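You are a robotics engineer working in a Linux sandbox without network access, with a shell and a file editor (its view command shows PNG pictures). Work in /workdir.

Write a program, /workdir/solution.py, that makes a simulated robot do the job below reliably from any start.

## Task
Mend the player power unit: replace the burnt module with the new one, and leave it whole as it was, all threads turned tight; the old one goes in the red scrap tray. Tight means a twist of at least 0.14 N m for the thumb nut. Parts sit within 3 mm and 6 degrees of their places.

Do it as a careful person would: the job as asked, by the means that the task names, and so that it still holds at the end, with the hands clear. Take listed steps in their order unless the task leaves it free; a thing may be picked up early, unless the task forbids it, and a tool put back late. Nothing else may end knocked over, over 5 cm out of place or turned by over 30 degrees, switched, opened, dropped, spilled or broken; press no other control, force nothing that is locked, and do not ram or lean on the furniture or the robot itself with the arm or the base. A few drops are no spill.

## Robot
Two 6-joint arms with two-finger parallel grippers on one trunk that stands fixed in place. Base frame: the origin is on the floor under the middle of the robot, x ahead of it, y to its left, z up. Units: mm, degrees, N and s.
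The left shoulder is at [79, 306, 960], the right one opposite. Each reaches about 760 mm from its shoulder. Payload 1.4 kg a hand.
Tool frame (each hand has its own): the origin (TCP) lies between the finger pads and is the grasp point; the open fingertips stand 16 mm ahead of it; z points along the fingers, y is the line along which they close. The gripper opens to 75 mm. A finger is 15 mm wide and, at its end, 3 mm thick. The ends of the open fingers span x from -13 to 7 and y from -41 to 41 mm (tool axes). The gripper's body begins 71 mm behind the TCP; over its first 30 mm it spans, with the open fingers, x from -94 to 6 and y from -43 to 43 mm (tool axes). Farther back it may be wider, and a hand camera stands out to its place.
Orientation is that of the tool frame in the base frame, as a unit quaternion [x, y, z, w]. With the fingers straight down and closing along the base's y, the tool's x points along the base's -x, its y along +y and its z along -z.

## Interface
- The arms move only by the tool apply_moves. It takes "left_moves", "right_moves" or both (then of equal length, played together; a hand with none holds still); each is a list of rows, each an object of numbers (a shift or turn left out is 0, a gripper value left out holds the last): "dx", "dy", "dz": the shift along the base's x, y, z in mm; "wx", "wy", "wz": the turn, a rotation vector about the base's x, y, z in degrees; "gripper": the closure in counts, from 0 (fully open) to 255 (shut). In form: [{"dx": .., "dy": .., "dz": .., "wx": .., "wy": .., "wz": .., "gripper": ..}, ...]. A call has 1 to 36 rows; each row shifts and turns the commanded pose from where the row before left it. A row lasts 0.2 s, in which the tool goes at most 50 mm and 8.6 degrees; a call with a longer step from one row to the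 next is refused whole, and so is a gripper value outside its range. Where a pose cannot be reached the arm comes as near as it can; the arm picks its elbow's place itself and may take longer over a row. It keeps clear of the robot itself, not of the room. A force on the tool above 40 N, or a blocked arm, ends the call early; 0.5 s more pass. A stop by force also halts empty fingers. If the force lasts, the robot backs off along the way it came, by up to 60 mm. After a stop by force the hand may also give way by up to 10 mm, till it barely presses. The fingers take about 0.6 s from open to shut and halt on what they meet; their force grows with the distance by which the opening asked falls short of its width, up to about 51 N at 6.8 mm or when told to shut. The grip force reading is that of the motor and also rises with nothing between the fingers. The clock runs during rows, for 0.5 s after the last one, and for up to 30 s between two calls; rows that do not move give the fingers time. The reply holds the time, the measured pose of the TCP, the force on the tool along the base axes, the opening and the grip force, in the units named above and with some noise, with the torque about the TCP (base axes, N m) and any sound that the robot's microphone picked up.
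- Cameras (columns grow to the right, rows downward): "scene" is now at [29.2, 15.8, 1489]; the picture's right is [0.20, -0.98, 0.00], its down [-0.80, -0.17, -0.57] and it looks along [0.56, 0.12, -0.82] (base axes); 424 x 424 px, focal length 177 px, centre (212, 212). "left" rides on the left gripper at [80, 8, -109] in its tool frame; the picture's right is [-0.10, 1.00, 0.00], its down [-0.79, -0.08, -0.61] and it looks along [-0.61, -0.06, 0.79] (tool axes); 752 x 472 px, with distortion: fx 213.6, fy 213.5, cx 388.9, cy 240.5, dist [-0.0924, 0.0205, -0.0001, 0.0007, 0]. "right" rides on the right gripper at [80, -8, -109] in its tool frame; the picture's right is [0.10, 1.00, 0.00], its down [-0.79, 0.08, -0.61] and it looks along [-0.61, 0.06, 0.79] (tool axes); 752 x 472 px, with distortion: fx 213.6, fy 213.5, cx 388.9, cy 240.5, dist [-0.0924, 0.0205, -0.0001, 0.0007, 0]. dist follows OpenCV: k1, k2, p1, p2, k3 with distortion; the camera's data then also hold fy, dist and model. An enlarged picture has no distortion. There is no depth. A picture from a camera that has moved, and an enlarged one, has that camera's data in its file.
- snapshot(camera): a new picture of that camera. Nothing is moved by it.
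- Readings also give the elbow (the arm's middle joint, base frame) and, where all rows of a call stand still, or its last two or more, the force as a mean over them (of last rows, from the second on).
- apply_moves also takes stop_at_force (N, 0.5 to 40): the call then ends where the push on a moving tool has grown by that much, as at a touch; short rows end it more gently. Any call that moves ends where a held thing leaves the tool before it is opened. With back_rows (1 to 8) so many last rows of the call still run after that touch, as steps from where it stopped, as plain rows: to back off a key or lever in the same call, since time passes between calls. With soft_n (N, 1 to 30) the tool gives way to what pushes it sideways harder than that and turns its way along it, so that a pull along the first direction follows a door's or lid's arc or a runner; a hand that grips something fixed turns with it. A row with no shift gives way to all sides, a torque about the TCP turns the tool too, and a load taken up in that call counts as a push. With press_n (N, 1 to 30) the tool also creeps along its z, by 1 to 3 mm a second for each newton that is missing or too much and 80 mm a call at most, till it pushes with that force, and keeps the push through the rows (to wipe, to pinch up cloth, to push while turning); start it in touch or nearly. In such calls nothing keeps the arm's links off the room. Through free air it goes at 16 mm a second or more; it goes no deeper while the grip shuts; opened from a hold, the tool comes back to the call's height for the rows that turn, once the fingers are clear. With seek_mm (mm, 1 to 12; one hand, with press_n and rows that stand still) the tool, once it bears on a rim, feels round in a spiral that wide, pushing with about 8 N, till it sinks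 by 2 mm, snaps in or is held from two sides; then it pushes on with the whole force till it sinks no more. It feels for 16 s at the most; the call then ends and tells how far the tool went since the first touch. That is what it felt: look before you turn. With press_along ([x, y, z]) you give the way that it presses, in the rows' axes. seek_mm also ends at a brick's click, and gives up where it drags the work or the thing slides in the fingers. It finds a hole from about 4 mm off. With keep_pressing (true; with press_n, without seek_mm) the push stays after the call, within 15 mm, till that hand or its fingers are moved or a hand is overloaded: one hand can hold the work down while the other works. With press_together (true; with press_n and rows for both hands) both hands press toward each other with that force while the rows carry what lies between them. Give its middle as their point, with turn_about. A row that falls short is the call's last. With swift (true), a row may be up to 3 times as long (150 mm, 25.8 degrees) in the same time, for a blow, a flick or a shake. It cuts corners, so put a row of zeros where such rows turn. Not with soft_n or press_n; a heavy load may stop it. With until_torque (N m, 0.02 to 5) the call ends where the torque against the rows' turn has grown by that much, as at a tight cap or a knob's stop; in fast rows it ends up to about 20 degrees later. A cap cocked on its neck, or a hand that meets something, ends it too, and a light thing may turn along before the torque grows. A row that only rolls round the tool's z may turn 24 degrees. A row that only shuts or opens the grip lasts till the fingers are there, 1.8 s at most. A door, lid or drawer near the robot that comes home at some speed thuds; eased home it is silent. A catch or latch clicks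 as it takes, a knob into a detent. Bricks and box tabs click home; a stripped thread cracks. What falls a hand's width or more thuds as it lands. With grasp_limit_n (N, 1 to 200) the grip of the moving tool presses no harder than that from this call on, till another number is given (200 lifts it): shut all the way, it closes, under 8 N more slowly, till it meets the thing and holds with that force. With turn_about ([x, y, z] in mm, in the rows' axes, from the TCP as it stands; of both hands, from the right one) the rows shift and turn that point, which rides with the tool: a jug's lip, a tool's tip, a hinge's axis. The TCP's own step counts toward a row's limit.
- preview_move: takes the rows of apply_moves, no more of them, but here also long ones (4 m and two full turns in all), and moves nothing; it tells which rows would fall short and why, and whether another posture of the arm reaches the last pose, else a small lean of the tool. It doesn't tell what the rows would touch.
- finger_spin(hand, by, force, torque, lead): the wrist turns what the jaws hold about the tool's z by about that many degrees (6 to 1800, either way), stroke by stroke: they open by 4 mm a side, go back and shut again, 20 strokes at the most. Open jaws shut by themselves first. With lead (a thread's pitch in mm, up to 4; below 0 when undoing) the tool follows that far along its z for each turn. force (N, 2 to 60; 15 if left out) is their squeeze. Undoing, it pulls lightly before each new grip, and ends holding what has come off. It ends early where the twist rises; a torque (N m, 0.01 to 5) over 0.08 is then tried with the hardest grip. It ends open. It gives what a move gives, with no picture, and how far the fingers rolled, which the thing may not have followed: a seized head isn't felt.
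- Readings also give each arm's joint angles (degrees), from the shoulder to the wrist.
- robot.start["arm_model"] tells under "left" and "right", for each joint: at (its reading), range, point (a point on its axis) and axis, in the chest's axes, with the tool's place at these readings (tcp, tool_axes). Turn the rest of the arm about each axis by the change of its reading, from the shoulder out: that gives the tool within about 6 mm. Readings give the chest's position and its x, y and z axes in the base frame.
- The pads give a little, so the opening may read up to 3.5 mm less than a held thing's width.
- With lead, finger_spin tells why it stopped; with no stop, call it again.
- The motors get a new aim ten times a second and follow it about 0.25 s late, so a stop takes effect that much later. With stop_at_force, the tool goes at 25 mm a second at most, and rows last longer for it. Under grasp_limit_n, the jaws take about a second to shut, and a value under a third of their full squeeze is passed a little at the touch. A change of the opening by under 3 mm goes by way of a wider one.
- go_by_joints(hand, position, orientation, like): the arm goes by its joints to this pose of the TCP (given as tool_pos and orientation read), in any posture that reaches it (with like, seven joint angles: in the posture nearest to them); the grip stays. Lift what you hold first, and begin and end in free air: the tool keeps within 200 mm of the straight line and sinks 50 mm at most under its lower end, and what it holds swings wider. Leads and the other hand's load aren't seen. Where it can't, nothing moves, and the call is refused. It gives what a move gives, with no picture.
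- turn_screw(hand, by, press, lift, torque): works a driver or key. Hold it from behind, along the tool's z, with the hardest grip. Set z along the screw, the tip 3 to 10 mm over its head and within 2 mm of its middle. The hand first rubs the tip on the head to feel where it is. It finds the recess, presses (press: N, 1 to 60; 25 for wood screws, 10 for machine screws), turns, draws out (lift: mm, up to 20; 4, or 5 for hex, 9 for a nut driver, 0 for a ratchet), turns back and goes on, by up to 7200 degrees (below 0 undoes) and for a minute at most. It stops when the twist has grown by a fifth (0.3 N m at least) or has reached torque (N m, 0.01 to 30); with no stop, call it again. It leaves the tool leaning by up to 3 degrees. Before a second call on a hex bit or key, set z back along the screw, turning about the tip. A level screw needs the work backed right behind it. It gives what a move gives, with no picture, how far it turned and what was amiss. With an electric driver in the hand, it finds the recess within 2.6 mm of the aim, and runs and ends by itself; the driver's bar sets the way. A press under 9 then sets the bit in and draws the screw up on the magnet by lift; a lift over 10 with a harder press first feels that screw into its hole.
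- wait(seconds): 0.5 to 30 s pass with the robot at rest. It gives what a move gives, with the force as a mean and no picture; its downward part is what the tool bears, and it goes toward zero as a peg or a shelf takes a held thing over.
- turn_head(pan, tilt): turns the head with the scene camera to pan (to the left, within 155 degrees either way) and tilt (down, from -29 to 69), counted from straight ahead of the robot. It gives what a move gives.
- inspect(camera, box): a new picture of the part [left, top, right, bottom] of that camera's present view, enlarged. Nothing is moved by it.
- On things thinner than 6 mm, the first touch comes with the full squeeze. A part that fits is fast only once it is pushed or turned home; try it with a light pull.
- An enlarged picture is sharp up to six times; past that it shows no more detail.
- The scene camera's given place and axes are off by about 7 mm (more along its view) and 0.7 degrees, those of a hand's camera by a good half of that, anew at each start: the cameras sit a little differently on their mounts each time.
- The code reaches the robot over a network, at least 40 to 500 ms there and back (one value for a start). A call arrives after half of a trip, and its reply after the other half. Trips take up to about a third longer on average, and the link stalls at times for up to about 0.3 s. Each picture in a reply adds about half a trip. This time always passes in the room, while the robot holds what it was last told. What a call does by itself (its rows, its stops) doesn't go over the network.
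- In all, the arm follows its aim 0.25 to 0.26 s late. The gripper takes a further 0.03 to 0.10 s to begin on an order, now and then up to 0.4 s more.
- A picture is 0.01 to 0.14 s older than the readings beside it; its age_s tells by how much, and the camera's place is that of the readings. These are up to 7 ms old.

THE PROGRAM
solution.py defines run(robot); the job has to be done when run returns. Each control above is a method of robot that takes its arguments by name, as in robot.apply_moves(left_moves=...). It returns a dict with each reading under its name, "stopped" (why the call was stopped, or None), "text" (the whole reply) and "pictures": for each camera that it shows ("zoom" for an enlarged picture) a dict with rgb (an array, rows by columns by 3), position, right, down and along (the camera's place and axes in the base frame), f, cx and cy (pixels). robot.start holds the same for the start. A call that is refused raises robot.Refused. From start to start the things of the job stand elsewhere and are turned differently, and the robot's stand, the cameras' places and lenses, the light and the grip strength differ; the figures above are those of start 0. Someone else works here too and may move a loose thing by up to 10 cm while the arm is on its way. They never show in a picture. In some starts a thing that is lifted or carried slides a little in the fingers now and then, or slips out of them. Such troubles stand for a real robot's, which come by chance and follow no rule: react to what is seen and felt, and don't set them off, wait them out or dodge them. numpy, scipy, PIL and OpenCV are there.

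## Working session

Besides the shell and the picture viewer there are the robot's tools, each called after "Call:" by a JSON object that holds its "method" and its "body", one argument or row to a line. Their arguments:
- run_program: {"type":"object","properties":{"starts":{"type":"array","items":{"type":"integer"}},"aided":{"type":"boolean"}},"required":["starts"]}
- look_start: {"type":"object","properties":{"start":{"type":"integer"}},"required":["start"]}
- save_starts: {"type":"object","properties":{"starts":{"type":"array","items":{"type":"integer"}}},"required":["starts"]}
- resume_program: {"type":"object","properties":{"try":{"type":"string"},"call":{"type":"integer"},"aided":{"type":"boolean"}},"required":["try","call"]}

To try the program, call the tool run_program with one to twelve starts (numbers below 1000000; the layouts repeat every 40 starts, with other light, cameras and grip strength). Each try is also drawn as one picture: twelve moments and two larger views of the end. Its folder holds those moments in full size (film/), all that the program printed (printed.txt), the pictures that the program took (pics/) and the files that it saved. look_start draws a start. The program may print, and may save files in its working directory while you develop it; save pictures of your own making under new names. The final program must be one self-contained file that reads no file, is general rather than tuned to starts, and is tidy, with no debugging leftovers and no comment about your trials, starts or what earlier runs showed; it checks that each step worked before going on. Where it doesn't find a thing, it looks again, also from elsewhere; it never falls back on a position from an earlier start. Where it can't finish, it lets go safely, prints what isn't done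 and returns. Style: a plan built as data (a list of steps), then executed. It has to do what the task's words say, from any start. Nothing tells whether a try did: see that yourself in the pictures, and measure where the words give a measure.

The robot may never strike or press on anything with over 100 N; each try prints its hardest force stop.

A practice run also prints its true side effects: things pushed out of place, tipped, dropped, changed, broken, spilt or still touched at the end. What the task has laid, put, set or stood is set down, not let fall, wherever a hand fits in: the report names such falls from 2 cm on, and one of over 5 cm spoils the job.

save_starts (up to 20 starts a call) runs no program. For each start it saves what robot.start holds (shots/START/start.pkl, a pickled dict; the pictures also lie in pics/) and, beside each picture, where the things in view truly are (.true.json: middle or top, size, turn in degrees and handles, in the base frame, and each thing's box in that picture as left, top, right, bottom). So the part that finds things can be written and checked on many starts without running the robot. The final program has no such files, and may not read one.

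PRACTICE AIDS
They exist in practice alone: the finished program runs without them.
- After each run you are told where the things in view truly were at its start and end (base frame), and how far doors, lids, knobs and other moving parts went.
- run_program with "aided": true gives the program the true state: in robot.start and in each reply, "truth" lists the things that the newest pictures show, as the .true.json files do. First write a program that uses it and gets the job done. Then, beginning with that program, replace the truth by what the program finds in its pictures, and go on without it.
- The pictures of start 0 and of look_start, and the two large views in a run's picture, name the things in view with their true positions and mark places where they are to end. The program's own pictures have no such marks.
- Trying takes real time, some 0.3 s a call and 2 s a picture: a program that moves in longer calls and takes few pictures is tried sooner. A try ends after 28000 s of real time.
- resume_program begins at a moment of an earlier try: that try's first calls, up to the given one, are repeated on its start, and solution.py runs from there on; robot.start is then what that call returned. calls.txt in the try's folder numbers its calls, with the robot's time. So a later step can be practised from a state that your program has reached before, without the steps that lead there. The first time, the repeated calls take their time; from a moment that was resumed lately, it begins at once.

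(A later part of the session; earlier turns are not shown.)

View /workdir/v.png

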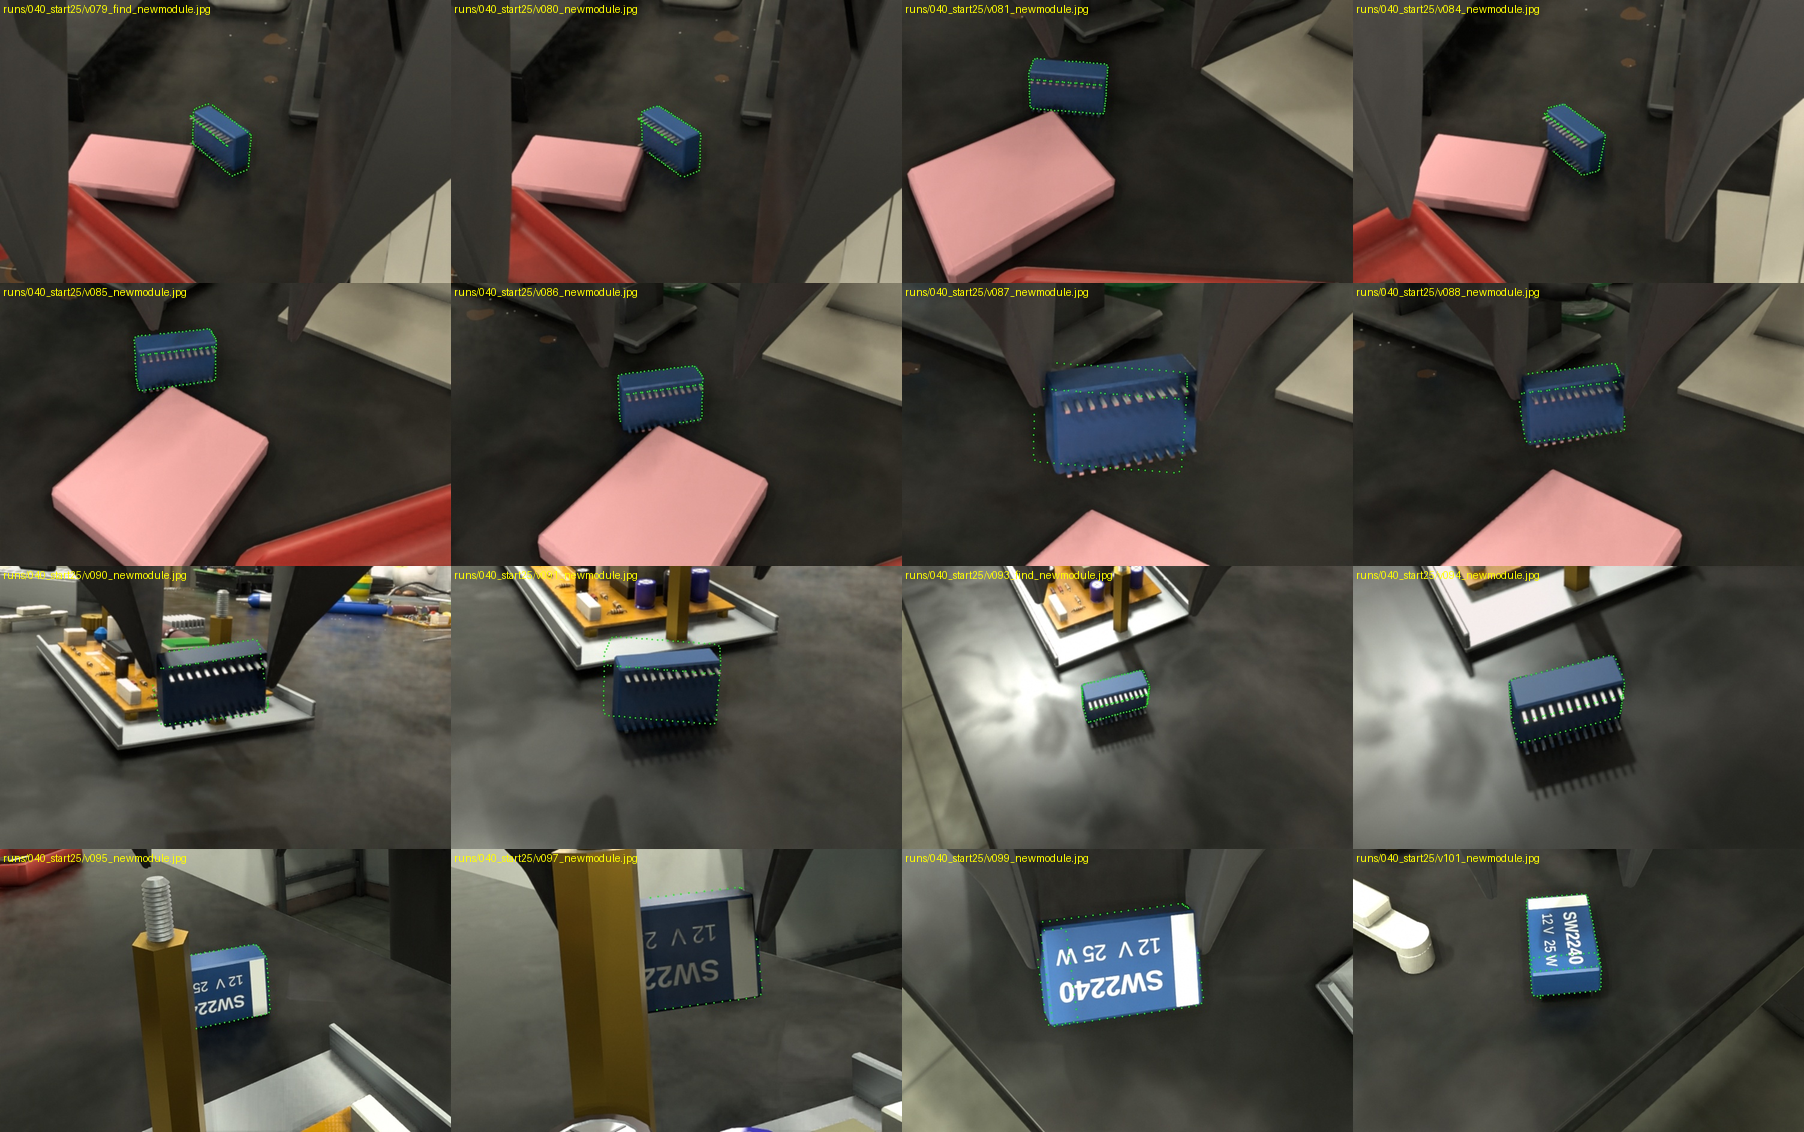

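```bash
cd /workdir; wc -l src/*; cat src/10_geometry.py src/20_vision.py
```

```text
   157 src/10_geometry.py
   240 src/20_vision.py
   182 src/30_things.py
   151 src/35_search.py
    90 src/40_world.py
   182 src/50_arm.py
   220 src/60_bench.py
   302 src/70_planner.py
   260 src/80_hands.py
   352 src/85_job.py
    48 src/90_run.py
  2184 total
from collections import deque, namedtuple
from functools import lru_cache
from itertools import chain, cycle, islice, product

import cv2
import numpy as np
from scipy import ndimage
from scipy.spatial import ConvexHull, distance
from scipy.spatial.transform import Rotation


class Setback(Exception):
    """A step did not work; the message says what was seen or felt."""


# ---------------------------------------------------------------- geometry

def rot(x=0.0, y=0.0, z=0.0):
    """Rotation matrix of a rotation vector in degrees."""
    return cv2.Rodrigues(np.radians([x, y, z]))[0]


def rotvec(R):
    return np.degrees(Rotation.from_matrix(R[:3, :3]).as_rotvec())


def pose(p=(0, 0, 0), R=None):
    T = np.eye(4)
    T[:3, 3] = p
    if R is not None:
        T[:3, :3] = R
    return T


def flat(x, y, z, yaw=0.0):
    return pose((x, y, z), rot(z=yaw))


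def inv(T):
    return pose(-T[:3, :3].T @ T[:3, 3], T[:3, :3].T)


def apply(T, points):
    return np.asarray(points, float) @ T[:3, :3].T + T[:3, 3]


def twist(T):
    """Shift and rotation vector of a small motion."""
    return np.r_[T[:3, 3], rotvec(T)]


def untwist(v):
    return pose(v[:3], rot(*v[3:]))


def shifted(T, dx=0.0, dy=0.0, dz=0.0):
    return pose((dx, dy, dz)) @ T


def turned(T, R, pivot):
    return pose(pivot, R) @ pose(-np.asarray(pivot)) @ T


def apart(A, B):
    """Distance and angle between two poses."""
    return norm(A[:3, 3] - B[:3, 3]), norm(rotvec(inv(A) @ B))


def blend(A, B, share):
    turn = rot(*(share * rotvec(B[:3, :3] @ A[:3, :3].T)))
    return pose(A[:3, 3] + share * (B[:3, 3] - A[:3, 3]), turn @ A[:3, :3])


def yaw_of(T):
    return np.degrees(np.arctan2(T[1, 0], T[0, 0]))


def tilt_of(T):
    return np.degrees(np.arccos(np.clip(T[2, 2], -1, 1)))


def wrap(angle):
    return (angle + 180) % 360 - 180


def norm(v):
    return float(np.linalg.norm(v))


def downward(x, y, z, yaw=0.0, lean=0.0):
    """Tool pose with the fingers down, the camera behind and the tips leaning ahead by lean."""
    return pose((x, y, z), rot(z=yaw) @ rot(y=180 - lean))


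JOINT_STIFFNESS = np.array([80.0, 80.0, 80.0, 10.0, 10.0, 10.0])       # N m per radian


class Linkage:
    """Closed-form kinematics of one arm.

    Joints: heading, shoulder, elbow, wrist pitch, wrist yaw, roll.
    """

    def __init__(self, model, chest):
        points = np.array(model["point"]) + chest
        at, limits = np.array(model["at"]), np.array(model["range"])
        used = [0, 1, 3, 4, 5, 6]
        side = np.sign(model["axis"][0][2])
        sign, zero = np.array([side, 1, 1, 1, side, side]), np.array([0, 0, 0, 0, 90, 0])
        self.low, self.high = np.sort((limits[used].T - zero) * sign, axis=0)
        q = (at[used] - zero) * sign
        self.base = np.r_[points[0, :2], points[1, 2]]
        shoulder, elbow, wrist, knuckle = (points[[1, 3, 4, 5]] - self.base) @ rot(z=q[0])
        self.offset = shoulder[0]
        self.upper, self.fore = norm(elbow - shoulder), norm(wrist - elbow)
        self.bend = np.degrees(np.arctan2(*(wrist - elbow)[::2])) - q[1] - q[2]
        self.wrist = (knuckle - wrist) @ rot(y=q[1:4].sum())[:, 2]
        self.hand = np.zeros(3)
        self.hand = apply(inv(self.forward(q)), np.array(model["tcp"]) + chest)

    def joints_at(self, q):
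        """Places of the elbow, the wrist and the knuckle (the wrist's yaw joint)."""
        a = np.radians([q[1], q[1] + q[2] + self.bend, q[1] + q[2] + q[3]])
        lengths = np.array([self.upper, self.fore, self.wrist])
        r, z = self.offset + np.cumsum(lengths * np.sin(a)), np.cumsum(lengths * np.cos(a))
        heading = np.radians(q[0])
        return self.base + np.c_[r * np.cos(heading), r * np.sin(heading), z]

    def forward(self, q):
        R = rot(z=q[0]) @ rot(y=q[1] + q[2] + q[3]) @ rot(x=q[4]) @ rot(z=q[5])
        return pose(self.joints_at(q)[2] + R @ self.hand, R)

    def inverse(self, T):
        """Joints for a tool pose; beyond reach the elbow comes out below its limit."""
        knuckle = T[:3, 3] - T[:3, :3] @ self.hand - self.base
        heading = np.degrees(np.arctan2(knuckle[1], knuckle[0]))
        M = rot(z=-heading) @ T[:3, :3]
        pitch = np.arctan2(M[0, 2], M[2, 2]) % (2 * np.pi)
        yaw, roll = np.degrees([-np.arcsin(np.clip(M[1, 2], -1, 1)), np.arctan2(M[1, 0], M[1, 1])])
        r = np.hypot(*knuckle[:2]) - self.offset - self.wrist * np.sin(pitch)
        z = knuckle[2] - self.wrist * np.cos(pitch)
        cosine = (r * r + z * z - self.upper ** 2 - self.fore ** 2) / (2 * self.upper * self.fore)
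        fold = np.arccos(np.clip(cosine, -1, 1)) - max(cosine - 1, 0) * 3
        shoulder = np.degrees(np.arctan2(r, z) - np.arctan2(self.fore * np.sin(fold),
                                                             self.upper + self.fore * np.cos(fold)))
        elbow = np.degrees(fold) - self.bend
        return np.array([heading, shoulder, elbow, np.degrees(pitch) - shoulder - elbow, yaw, roll])

    def give(self, q, force):
        """Degrees by which the soft joints must be aimed ahead for the tool to push with this force."""
        place = self.forward(q)[:3, 3]
        levers = np.array([self.forward(q + 0.01 * e)[:3, 3] - place for e in np.eye(6)]) / np.radians(10)
        return np.degrees(levers @ force / JOINT_STIFFNESS)

    def margin(self, q):
        """Degrees that are left to the nearest joint limit or to the stretched elbow."""
        return min((q - self.low).min(), (self.high - q).min(), (q[2] + self.bend - 22) / 2)


# ---------------------------------------------------------------- edge models and their fit to a picture

UP = np.array([0.0, 0.0, 1.0])
LIGHT = np.ones(3) / 3                  # colour steps across an edge, from outside to inside
ORANGE = np.array([0.7, 0.0, -0.7])
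GREEN = np.array([-0.35, 0.7, -0.35])
RED = np.array([0.7, -0.35, -0.35])
BLUE = np.array([-0.5, 0.0, 0.7])
CREAM = np.array([0.0, 0.3, 0.7])
ANY = np.zeros(3)


def rectangle(x0, x1, y0, y1):
    return np.array([(x0, y0), (x1, y0), (x1, y1), (x0, y1)], float)


def octagon(x, y, cut):
    half = np.array([(x - cut, -y), (x, cut - y), (x, y - cut), (x - cut, y)], float)
    return np.r_[half, -half]


def stadium(x, radius):
    a = np.radians(np.linspace(-90, 90, 7))
    half = np.c_[x + radius * np.cos(a), radius * np.sin(a)]
    return np.r_[half, -half]


def circle(x, y, radius, corners=20):
    a = np.arange(corners) * 2 * np.pi / corners
    return np.c_[x + radius * np.cos(a), y + radius * np.sin(a)]


class Solid:
    """A convex body, as the planes that bound it."""

    def __init__(self, corners):
        self.corners = np.array(corners, float)
        self.planes = np.unique(ConvexHull(corners).equations.round(4), axis=0)

    @classmethod
    def prism(cls, outline, z0, z1):
        return cls([(x, y, z) for x, y in outline for z in (z0, z1)])

    def crossing(self, eye, points, grow):
        """Where the rays from eye (0) through the points (1) enter the body; inf for a miss."""
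        height = self.planes[:, :3] @ eye + self.planes[:, 3] - grow
        slope = (points - eye) @ self.planes[:, :3].T + 1e-9
        at = -height / slope
        enter = np.where(slope < 0, at, -np.inf).max(1)
        leave = np.where(slope > 0, at, np.inf).min(1)
        return np.where((enter < leave) & (leave > 0), enter, np.inf)


class Shape:
    """Points along the edges of a thing, and the solids that can hide them."""

    def __init__(self, step=2.0, grain=4.0, period=0.0, tolerance=0.35):
        self.step, self.solids = step, []
        self.tolerance = tolerance              # by which a true edge may miss the model's
        self.period = period                    # after which its pattern repeats along x
        self.grain = grain                      # a fit finds its way from about this far off
        self.edges = np.zeros((0, 6, 3))        # point, tangent, inward, two face normals, colour step

    def edge(self, a, b, inward, colour, faces=(UP, UP), step=None):
        """With two like faces it is a painted line, else it counts where it is the outline."""
        a, b = np.array(a, float), np.array(b, float)
        count = max(1, int(norm(b - a) / (step or self.step)))
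        rows = [(a + (b - a) * (i + 0.5) / count, (b - a) / norm(b - a), inward, *faces, colour)
                for i in range(count)]
        self.edges = np.concatenate([self.edges, np.array(rows, float)])
        return self

    def patch(self, outline, z, colour, step=None, face=UP):
        """A level area; outlines run counter-clockwise."""
        for a, b in zip(outline, np.roll(outline, -1, 0)):
            self.edge((*a, z), (*b, z), np.cross(UP, (*(b - a), 0)), colour, (face, face), step)
        return self

    def bar(self, x, half, y, z0, z1):
        """A light upright bar on each of the two long sides."""
        for side, edge in product((1, -1), repeat=2):
            face = (0, side, 0)
            self.edge((x + half * edge, y * side, z0), (x + half * edge, y * side, z1), (-edge, 0, 0), LIGHT, (face, face), 2.7)
        return self

    def prism(self, outline, z0, z1, colour=None, bevel=0.0):
        """An upright body; without a colour it only hides what lies behind it."""
        sides = (np.roll(outline, -1, 0) - outline)[:, ::-1] * (1, -1)
        sides /= np.linalg.norm(sides, axis=1)[:, None]
        before = np.roll(sides, 1, 0)
        mitre = (sides + before) / (1 + (sides * before).sum(1))[:, None]
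        levels = [(z0, bevel), (z0 + bevel, 0), (z1 - bevel, 0), (z1, bevel)] if bevel else [(z0, 0), (z1, 0)]
        rings = [np.c_[outline - inset * mitre, np.full(len(outline), z)] for z, inset in levels]
        self.solids.append(Solid(np.concatenate(rings)))
        if colour is None:
            return self
        for i, (side, other) in enumerate(zip(np.c_[sides, 0 * sides[:, 0]], np.c_[before, 0 * sides[:, 0]])):
            faces = [-UP, side - UP, side, side + UP, UP] if bevel else [-UP, side, UP]
            for ring, below, above in zip(rings, faces, faces[1:]):
                self.edge(ring[i], ring[(i + 1) % len(ring)], -below - above, colour, (below, above))
            self.edge((*outline[i], z0 + bevel), (*outline[i], z1 - bevel), -side - other, colour, (side, other))
        return self

    def visible(self, T, blockers=()):
        """The edge points that show; T and the blockers' poses are in the camera's frame."""
        eye = inv(T)[:3, 3]
        facing = np.einsum("nij,nj->ni", self.edges[:, 3:5], eye - self.edges[:, 0]) > 0
        painted = (self.edges[:, 3] == self.edges[:, 4]).all(1)
        shown = np.where(painted, facing[:, 0], facing[:, 0] != facing[:, 1])
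        edges, painted = self.edges[shown], painted[shown]
        shown = np.ones(len(edges), bool)
        for solid in self.solids:
            shown &= solid.crossing(eye, edges[:, 0], -0.2) > np.where(painted, 0.997, 1e6)
        for solid, place in blockers:
            to_solid = inv(place)
            shown &= solid.crossing(to_solid[:3, 3], apply(to_solid @ T, edges[:, 0]), 0.8) > 1
        return edges[shown]


class View:
    """An enlarged (and so undistorted) picture with the camera's place as it was given."""

    def __init__(self, picture, camera):
        self.camera, self.rgb, self.focal = camera, picture["rgb"], picture["f"]
        self.centre = np.array([picture["cx"], picture["cy"]]) - 0.5
        u, _, vt = np.linalg.svd(np.array([picture["right"], picture["down"], picture["along"]]).T)
        self.given = pose(picture["position"], u @ vt)
        self.smooth = cv2.GaussianBlur(self.rgb.astype(np.float32), (0, 0), 0.8) + 20

    def project(self, points):
        return points[..., :2] / np.maximum(points[..., 2:], 1) * self.focal + self.centre

    def inside(self, pixels, border=0):
        size = np.array(self.rgb.shape[1::-1])
        return ((pixels >= border) & (pixels <= size - 1 - border)).all(-1)

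    def sample(self, pixels):
        pixels = pixels.astype(np.float32)
        return cv2.remap(self.smooth, pixels[..., 0], pixels[..., 1], cv2.INTER_LINEAR,
                         borderMode=cv2.BORDER_REPLICATE)

    def edge_candidates(self, pixels, normals, colours, reach):
        """Offsets and strengths of the colour steps that lie across each edge point."""
        offsets = np.arange(-reach - 2, reach + 3.0)
        lines = pixels[:, None] + normals[:, None] * offsets[:, None]
        aside = 1.5 * normals[:, None, ::-1] * (1, -1)
        profile = self.sample(lines - aside) + self.sample(lines) + self.sample(lines + aside)
        level = (profile[:, 2:] + profile[:, :-2]) / 4 + profile.mean(1, keepdims=True) / 2
        change = (profile[:, 2:] - profile[:, :-2]) / level
        response = np.where(colours.any(1)[:, None], (change * colours[:, None]).sum(-1),
                            np.sqrt((change ** 2).mean(-1)))
        a, b, c = response[:, :-2], response[:, 1:-1], response[:, 2:]
        peak = (b > a) & (b >= c) & (b > 0.04)
        fine = np.where(peak, 0.5 * (a - c) / np.minimum(a - 2 * b + c, -1e-6), 0)
        return offsets[2:-2] + fine, np.where(peak, b / (np.abs(b) + 0.15), 0)


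Fit = namedtuple("Fit", "pose score count information even")


def fit_shape(view, shape, expected, spread, blockers=(), start=None, reaches=(3, 1.5, 0.8, 0.5), thin=1):
    """Pose of a shape in the camera's frame that lays its edges on the picture's.

    spread is the covariance of the expected pose in the shape's own frame. The score is the
    share of the visible edge points that found an edge; in the even one all sides count alike.
    """
    T = expected if start is None else start
    stiffness = np.linalg.inv(spread)
    for reach in reaches:
        edges = shape.visible(T, blockers)[::thin]
        edges = edges[view.inside(view.project(apply(T, edges[:, 0])), 4)]
        if len(edges) < 6:
            return Fit(T, 0.0, 0, np.zeros((6, 6)), 0.0)
        points = edges[:, 0]
        seen = apply(T, points)
        pixels, scale = view.project(seen), view.focal / np.median(seen[:, 2])
        normals = (view.project(apply(T, points + 0.1 * edges[:, 1])) - pixels)[:, ::-1] * (1, -1)
        inward = view.project(apply(T, points + 0.1 * edges[:, 2])) - pixels
        normals *= (np.sign((normals * inward).sum(1)) / (np.linalg.norm(normals, axis=1) + 1e-9))[:, None]
        offsets, strength = view.edge_candidates(pixels, normals, edges[:, 5], int(max(reach * scale, 2)) + 1)
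        trust = min(1.0, 30 / len(points)) / max(0.2 * scale, 0.5, 0.3 * reach * scale) ** 2
        for share in (0.7, 0.7, 0.5, 0.4, 0.4):
            seen = apply(T, points)
            misses = offsets - ((view.project(seen) - pixels) * normals).sum(1)[:, None]
            weights = strength / (1 + (misses / max(share * reach * scale, 0.6)) ** 2) ** 2
            best = np.arange(len(points)), weights.argmax(1)
            miss, weight = misses[best], weights[best] * trust
            slope = np.c_[normals, -(normals * seen[:, :2]).sum(1) / seen[:, 2]] * view.focal / seen[:, 2:]
            slope = slope @ T[:3, :3]
            jacobian = np.c_[slope, np.radians(np.cross(points, slope))]
            information = (jacobian.T * weight) @ jacobian
            pull = (jacobian.T * weight) @ miss + stiffness @ twist(inv(T) @ expected)
            T = T @ untwist(np.linalg.solve(information + stiffness, pull))
    found = (weight > 0) & (np.abs(miss) < max(1.0, max(0.7 * reaches[-1], shape.tolerance) * scale))
    rarity = 1 / ((normals @ normals.T > 0.8).sum(1) + 2)
    return Fit(T, found.mean(), len(points), information, np.average(found, weights=rarity))


def doubts(shape, T, spread):
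    """Independent errors of one sigma as twists, and by how many mm each moves the edges across the view."""
    points = shape.edges[::5, 0]
    seen = apply(T, points)
    moves = np.concatenate([np.broadcast_to(np.eye(3), (len(points), 3, 3)),
                            np.radians(np.cross(np.eye(3), points[:, None]))], 1) @ T[:3, :3].T
    rays = seen / np.linalg.norm(seen, axis=1, keepdims=True)
    root = np.linalg.cholesky(spread)
    across = root.T @ np.cross(moves, rays[:, None])
    squares, modes = np.linalg.eigh(np.einsum("nik,njk->ij", across, across) / len(points))
    return (root @ modes).T[::-1], np.sqrt(np.abs(squares))[::-1]


def search_shape(view, shape, expected, spread, blockers=(), most=120):
    """The best fit within the spread: a rough pass over a grid of starts, then hops from the best to a better."""
    errors, sizes = doubts(shape, expected, spread)
    thin = max(1, len(shape.visible(expected)) // 70)

    def best_from(starts, reach):
        if len(starts) > 4:
            rough = [fit_shape(view, shape, expected, spread, blockers, T, (reach, 2), thin) for T in starts]
            starts = [fit.pose for fit in sorted(rough, key=merit)[-4:]]
        return max((fit_shape(view, shape, expected, spread, blockers, T) for T in starts), key=merit)

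    step = max(shape.grain, np.sqrt(np.pi * 9 * sizes[0] * sizes[1] / most))
    grid = np.mgrid[-15:16, -15:16].reshape(2, -1).T * step / sizes[:2]
    best = best_from([expected @ untwist(cell @ errors[:2]) for cell in grid if norm(cell) <= 3], step)
    hops = [(shape.period * count, 0, 0, 0, 0, 0) for count in (1, 2) if shape.period]
    hops += [error / size * length for error, size in zip(errors, sizes)
             for length in shape.grain * np.array([0.7, 1.5]) if length < 3 * size]
    while hops and best.score < 0.95:
        hopped = best_from([best.pose @ untwist(np.multiply(hop, side)) for hop in hops for side in (1, -1)], shape.grain)
        if merit(hopped) < merit(best) + 0.01:
            break
        best = hopped
    return best


def merit(fit):
    return fit.score * fit.count / (fit.count + 10)
```

```bash
cd /workdir; cat src/30_things.py src/40_world.py
```

```text
# ---------------------------------------------------------------- the things of the job
# Each thing's frame lies under its middle, x along its length; the cover's is that of the unit.

BENCH_HEIGHT = 750.0
NUTS = ("left nut", "right nut")
INNER_PARTS = ("clamp", "heat sink", "burnt module", "new module")
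STUDS = (-78.0, 78.0)
SOCKET = (-20.0, -6.0)
TRANSFORMER = (29.0, 8.0, 28.4)
TRAY_FLOOR = 4.0
NUT_DISC = (0.0, 0.0, 9.0)
FACES = (np.eye(3), rot(x=90), rot(x=-90), rot(x=180))  # upright, on either long side, upside down
PINCH = flat(0, 0, -11)                 # from the middle of the fingertips' pads to the TCP


def fingers_shape(opening):
    """The outline of both fingertips as the hand's camera sees it, in the tool's frame."""
    shape, facing = Shape(1.5), np.array([0.6, 0, -0.8])
    outline = np.array([(-24.1, 0, -8), (-4.9, 0, 15.4), (6.3, 0, 16), (7, 2.5, 16), (6.6, 7.8, -10.8), (7.3, 11.8, -22)])
    for side in (1, -1):
        corners = (outline + (0, opening / 2, 0)) * (1, side, 1)
        for a, b, step in zip(corners, corners[1:], (1.5, 1.5, 0.5, 1.5, 1.5)):
            shape.edge(a, b, (0, side, -1), ANY, (facing, facing), step)
    return shape


@lru_cache
def finger_solids(opening):
    tip = [(-5, 0, 16), (7, 0, 16), (-5, 3, 16), (7, 3, 16)]
    knee = [(-27, 0, -11), (7, 0, -11), (-27, 8, -11), (7, 8, -11)]
    root = [(-85, 0, -71), (7, 0, -71), (-85, 30, -71), (7, 30, -71)]
    return [Solid((np.array(corners) + (0, opening / 2, 0)) * (1, side, 1))
            for side in (1, -1) for corners in (tip + knee, knee + root)]


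@lru_cache
def hand_points(opening):
    """Points on the gripper and its camera, each with the room that it needs."""
    points = []
    for z in (16, 9, 2, -5, -12, -21, -30, -40, -50):
        front, thickness, room = (np.interp(-z, (-16, 11, 50), v) for v in ((-5, -27, -65), (3, 8, 22), (1, 2, 6)))
        points += [(x, side * (opening / 2 + y), z, room) for x in np.linspace(front, 7, 2 + int(-front / 11))
                   for y in (0, thickness) for side in (1, -1)]
    points += [(x, y, z, 5) for x in (-94, -69, -44, -19, 6) for y in (-43, 0, 43) for z in (-71, -101)]
    points += [(x, y, z, 5) for x, z in ((97, -96), (110, -114), (63, -122), (30, -135)) for y in (-29, 0, 29)]
    return np.array(points + [(-44, 0, -125, 45)], float)


def cover_shape():
    shape = Shape(period=8, tolerance=0.6).patch(rectangle(-88, 88, -49, 49), 36, LIGHT)
    for side in (1, -1):
        for x in range(-60, 61, 8):
            shape.patch(rectangle(x - 1.5, x + 1.5, 30 * side - 11, 30 * side + 11), 36, -LIGHT, step=7)
        shape.patch(side * np.array([(-56, -9.2), (-34, -9.2), (-45, 9.5)]), 36, -LIGHT, step=1.5)
    return shape.prism(rectangle(-22, 22, -6, 6), 36, 54).prism(rectangle(-88, 88, -49, 49), 0, 35.9)


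def nut_shape():
    shape = Shape(1.2).prism(circle(0, 0, 10.8), 4, 14, ORANGE, 0.4).patch(circle(0, 0, 3.1, 12), 14, ANY, 1.5)
    shape.prism(circle(0, 0, 6, 16), 0, 4, ORANGE)
    return shape.patch(circle(0, 0, 3.75, 16), 0, ANY, 1.5, -UP).patch(circle(0, 0, 5.8, 24), 0, ANY, 1.5, -UP)


def clamp_shape():
    shape = Shape(1.5).prism(stadium(26.4, 5.55), 8.5, 12, CREAM).prism(octagon(13.3, 5.55, 0.8), 11, 17.8, CREAM, 0.6)
    for side in (1, -1):
        shape.prism(circle(26.3 * side, 0, 5.65, 12), 0, 8.5, CREAM)
    return shape


def sink_shape():
    shape = Shape(1.5, grain=2, period=4.41).prism(rectangle(-18.5, 18.5, -12.6, 12.6), 0, 5.8, ANY)
    for x in np.arange(-4, 5) * 4.41:
        fin = rectangle(x - 0.98, x + 0.98, -12.55, 12.55)
        shape.prism(fin, 5.8, 12.65).patch(fin, 12.7, LIGHT, step=3).bar(x, 0.98, 12.6, 7, 12.5)
    return shape


def module_shape(colour):
    shape = Shape(1.5).prism(octagon(16, 10, 0.8), 4, 14, colour, 0.6).patch(rectangle(-14.7, -9.7, -9.5, 9.5), 14, LIGHT)
    for x in np.arange(-5.5, 6) * 2.54:
        shape.bar(x, 0.4, 7.6, 0, 3)
    return shape


def tray_shape():
    shape = Shape(tolerance=1.2).prism(rectangle(-44, 44, -39, 39), 0, TRAY_FLOOR)
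    shape.edges = Shape(3).prism(octagon(50, 45, 4.5), 0, 20, RED, 1.5).edges
    for side in (1, -1):
        shape.prism(side * rectangle(43, 49, -41, 41), 1, 19.4).prism(side * rectangle(-46, 46, 38, 44), 1, 19.4)
    return shape


def pad_shape():
    return Shape(tolerance=0.6).prism(rectangle(-28, 28, -22, 22), 0, 9, RED + LIGHT)


def leaflet_solid():
    """The leaflet on its stand and the space behind it, from the near left corner of its foot."""
    return Solid([(x, y, z) for y in (-425, 5) for x, z in ((-8, 0), (320, 0), (185, 270), (320, 270))])


def case_shape():
    board = 10.1
    shape = Shape(tolerance=0.6).patch(rectangle(-67.8, 67.8, -36.7, 36.7), board, ORANGE)
    shape.patch(rectangle(-37.4, -30, -27.4, -19.1), board, -ORANGE, step=1.5)
    shape.patch(rectangle(22.3, 40, -4.1, 19.8), 28.4, GREEN)
    for *sides, top in ((19.4, 43.5, -8.2, 24.4, 28.35), (44.3, 63.2, -33.3, -28.3, 16.7), (-66.3, -55.4, -33.2, -21.2, 20)):
        shape.prism(rectangle(*sides), board, top)
    for x, y, top, radius in ((10.1, 29.3, 20.9, 4.15), (54.3, 24.2, 25.1, 5.1), (56.4, 10.1, 26, 5.6),
                              (54.3, -4, 22.2, 4.8), (24.15, -24.1, 21, 3.4)):
        shape.prism(circle(x, y, radius, 12), board, top - 0.6).patch(circle(x, y, 0.74 * radius, 10), top, LIGHT)
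    for outline, top in ((rectangle(-66, -59, 3, 18), 21.6), (circle(-63, -8, 4.5, 8), 17.6), (rectangle(-58, 2, 23, 35), 21.6)):
        shape.prism(outline, board, top)
    for side in (1, -1):
        shape.prism(circle(78 * side, 0, 5, 6), 5, 50.5, ORANGE).prism(circle(78 * side, 0, 2.5, 8), 50.5, 61)
        shape.prism(circle(SOCKET[0] + 26 * side, SOCKET[1], 4.7, 8), board, 38)
        shape.prism(rectangle(-88, 88, 45.4 * side - 0.9, 45.4 * side + 0.9), 3, 11.1)
        shape.edge((-88, 46.3 * side, 11.1), (88, 46.3 * side, 11.1), (0, -side, -1), ANY, ((0, side, 0), UP), 4)
        shape.edge((88 * side, -44, 3), (88 * side, 44, 3), (-side, 0, 0), ANY, step=4)
    return shape.prism(rectangle(-88, 88, -44, 44), 0, 2.9).prism(rectangle(-67, 67, -36, 36), 2.9, board - 0.3)


Paint = namedtuple("Paint", "red blue light")            # ranges of log(R / G), of log(B / G) and of the brightness
Grip = namedtuple("Grip", "depth yaw lean width")        # the pinch's depth under the top, and the hand's turn
Seat = namedtuple("Seat", "place rest inside entry lift snaps")
# Heights over the seat: it lies loose at rest, is surely in below inside, meets its mate at entry and is free at lift.


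class Thing:
    """A loose thing: how it looks, how it is held, where it belongs and where it is believed to be."""

    def __init__(self, name, shape, size, paint, turns, grip=None, seat=None, weight=0.0):
        self.name, self.shape, self.size = name, shape, np.array(size, float)
        self.paint, self.grip, self.seat, self.weight = paint, grip, seat, weight
        self.turns = turns                  # yaws that make no difference to it
        self.round = len(turns) > 2
        self.faces = FACES if grip and max(size) < 80 else FACES[:1]
        self.corners = np.array(list(product((-0.5, 0.5), (-0.5, 0.5), (0, 1)))) * size
        self.middle = self.corners.mean(0)
        self.solids = shape.solids if max(size) > 80 else [Solid(self.corners)]
        steps = [np.linspace(-0.5, 0.5, int(length // 20) + 2) for length in size[:2]]
        self.outline = np.array(list(product(*steps, (0, 1)))) * size
        self.on, self.place = ("unit", seat.place) if seat else (None, None)
        self.seen_by = None                 # the camera that gave its place
        self.last_known = None              # where it was when it was lost
        self.sides = deque((0, 60, -60))    # from which to look for it
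        self.width = None                   # across the fingers that hold it

    def grip_pose(self, turn=0, lean=None):
        """The tool's pose in the thing's frame for the usual grip."""
        depth, yaw, usual_lean, _ = self.grip
        return downward(0, 0, self.size[2] - depth, yaw + turn, usual_lean if lean is None else lean) @ PINCH


def make_things():
    half, round_about = (0, 180), range(0, 360, 30)
    module = (32, 20, 14)
    module_grip, module_seat = Grip(1.2, 0, 15, 20), Seat(flat(*SOCKET, 14.1), 1.5, 3, 4, 30, True)
    brass, steel = Paint((0, 0.27), (-1.2, -0.3), (30, 300)), Paint((-0.05, 0.05), (-0.07, 0.08), (115, 300))
    things = [Thing(name, nut_shape(), (21.6, 21.6, 14), brass, round_about,
                    Grip(5, 0, 0, 21.5), Seat(flat(x, 0, 52), 5, 6.4, 9, 17, False)) for name, x in zip(NUTS, STUDS)]
    things += [
        Thing("case", case_shape(), (176, 93, 61), Paint((0.15, 0.45), (-1.5, -0.5), (90, 300)), (0,),
              seat=Seat(np.eye(4), 0, 0, 0, 0, False)),
        Thing("cover", cover_shape(), (176, 98, 54), steel, half,
              Grip(8, 90, 15, 44), Seat(flat(0, 0, 16), 0, 4, 10.5, 52, False), weight=2.2),
        Thing("clamp", clamp_shape(), (64, 11.2, 18), Paint((-0.03, 0.06), (-0.15, -0.03), (150, 300)), half,
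              Grip(0.5, 0, 15, 11.1), Seat(flat(*SOCKET, 30), 2.5, 5, 8, 20, True)),
        Thing("heat sink", sink_shape(), (37, 25.2, 13), steel, half,
              Grip(3, 0, 15, 25), Seat(flat(*SOCKET, 25), 0, 1.7, 3, 22, False)),
        Thing("burnt module", module_shape(ANY), module, Paint((0.11, 0.27), (-0.25, -0.04), (40, 170)), (0,),
              module_grip, module_seat),
        Thing("new module", module_shape(BLUE), module, Paint((-0.7, -0.17), (0.15, 0.6), (40, 300)), (0,),
              module_grip, module_seat),
        Thing("tray", tray_shape(), (100, 90, 20), Paint((0.45, 1.3), (-0.25, 0.05), (40, 300)), half),
        Thing("pad", pad_shape(), (56, 44, 9), Paint((0.12, 0.35), (-0.03, 0.1), (130, 300)), half)]
    things = {thing.name: thing for thing in things}
    things["new module"].on = None
    return things


# ---------------------------------------------------------------- what is known about the robot and the bench

class World:
    """A Kalman filter over the robot's errors, the bench's height and the unit's place."""

    JOINTS = {"left": slice(0, 6), "right": slice(6, 12)}
    MOUNT = {"left": slice(12, 18), "right": slice(18, 24), "scene": slice(24, 30)}
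    UNIT, BENCH = slice(30, 33), 33

    def __init__(self, start):
        self.state = np.zeros(34)
        self.state[self.BENCH] = BENCH_HEIGHT
        self.spread = np.diag(np.r_[[2.0] * 12, ([3.5] * 3 + [0.4] * 3) * 2, 5, 5, 8, [0.6] * 3, 30, 30, 10, 8] ** 2)
        self.links, self.mounts, self.last_joints = {}, {}, {}
        for hand in self.JOINTS:
            self.links[hand] = Linkage(start["arm_model"][hand], np.array(start["chest position"]))
            self.mounts[hand] = inv(read_pose(start, hand)) @ View(start["pictures"][hand], hand).given

    def bench(self, state=None):
        return flat(0, 0, (self.state if state is None else state)[self.BENCH])

    def unit(self, state=None):
        state = self.state if state is None else state
        x, y, yaw = state[self.UNIT]
        return flat(x, y, state[self.BENCH], yaw)

    def tool(self, hand, joints, state=None):
        return self.links[hand].forward(joints + (self.state if state is None else state)[self.JOINTS[hand]])

    def joints_in(self, view):
        return self.links[view.camera].inverse(view.given @ inv(self.mounts[view.camera]))

    def camera(self, view, state=None):
        state = self.state if state is None else state
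        place = view.given
        if view.camera != "scene":
            place = self.tool(view.camera, self.joints_in(view), state) @ self.mounts[view.camera]
        return place @ untwist(state[self.MOUNT[view.camera]])

    def loosen(self, part, sigmas):
        index = np.arange(len(self.state))[part]
        self.spread[index, index] += np.square(sigmas)

    def note_posture(self, view):
        """The joints' errors change a little with the posture."""
        if view.camera != "scene":
            joints = self.joints_in(view)
            change = np.abs(joints - self.last_joints.get(view.camera, joints))
            self.loosen(self.JOINTS[view.camera], 0.05 + 0.002 * change[3:].max() + 0.008 * change[:3].max())
            self.last_joints[view.camera] = joints

    def sensitivity(self, function, state):
        """Twist of a pose, in its own frame, per unit of each state."""
        back = inv(function(state))
        return np.stack([twist(back @ function(state + 0.01 * e)) / 0.01 for e in np.eye(len(state))], 1)

    def expect(self, view, parent, local, slack):
        """A thing's pose in the camera's frame and its covariance; slack is along the parent's axes."""
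        def seen(state):
            return inv(self.camera(view, state)) @ parent(state) @ local
        turn = np.kron(np.eye(2), local[:3, :3].T)
        own = turn @ np.diag(np.square(slack) + 1e-4) @ turn.T
        slope = self.sensitivity(seen, self.state)
        return seen, own, slope @ self.spread @ slope.T + own

    def search(self, view, shape, parent, local, slack, blockers=()):
        """blockers: solids with their poses in the room."""
        seen, _, spread = self.expect(view, parent, local, slack)
        back = inv(self.camera(view))
        return search_shape(view, shape, seen(self.state), spread, [(solid, back @ T) for solid, T in blockers])

    def learn(self, view, fit, parent, local, slack):
        """Take a fit in; gives the thing's pose in its parent's frame."""
        seen, own, _ = self.expect(view, parent, local, slack)
        noise = own + np.linalg.inv(fit.information + 1e-6 * np.eye(6)) + np.diag([0.1] * 3 + [0.05] * 3) ** 2
        state = self.state
        for _ in range(3):
            slope = self.sensitivity(seen, state)
            gain = self.spread @ slope.T @ np.linalg.inv(slope @ self.spread @ slope.T + noise)
            state = self.state + gain @ (twist(inv(seen(state)) @ fit.pose) + slope @ (state - self.state))
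        self.state = state
        self.spread = self.spread - gain @ slope @ self.spread
        self.spread = (self.spread + self.spread.T) / 2
        return inv(parent(state)) @ self.camera(view) @ fit.pose


def read_pose(readings, hand):
    return pose(readings[hand + "_tool_pos"], Rotation.from_quat(readings[hand + "_orientation"]).as_matrix())
```

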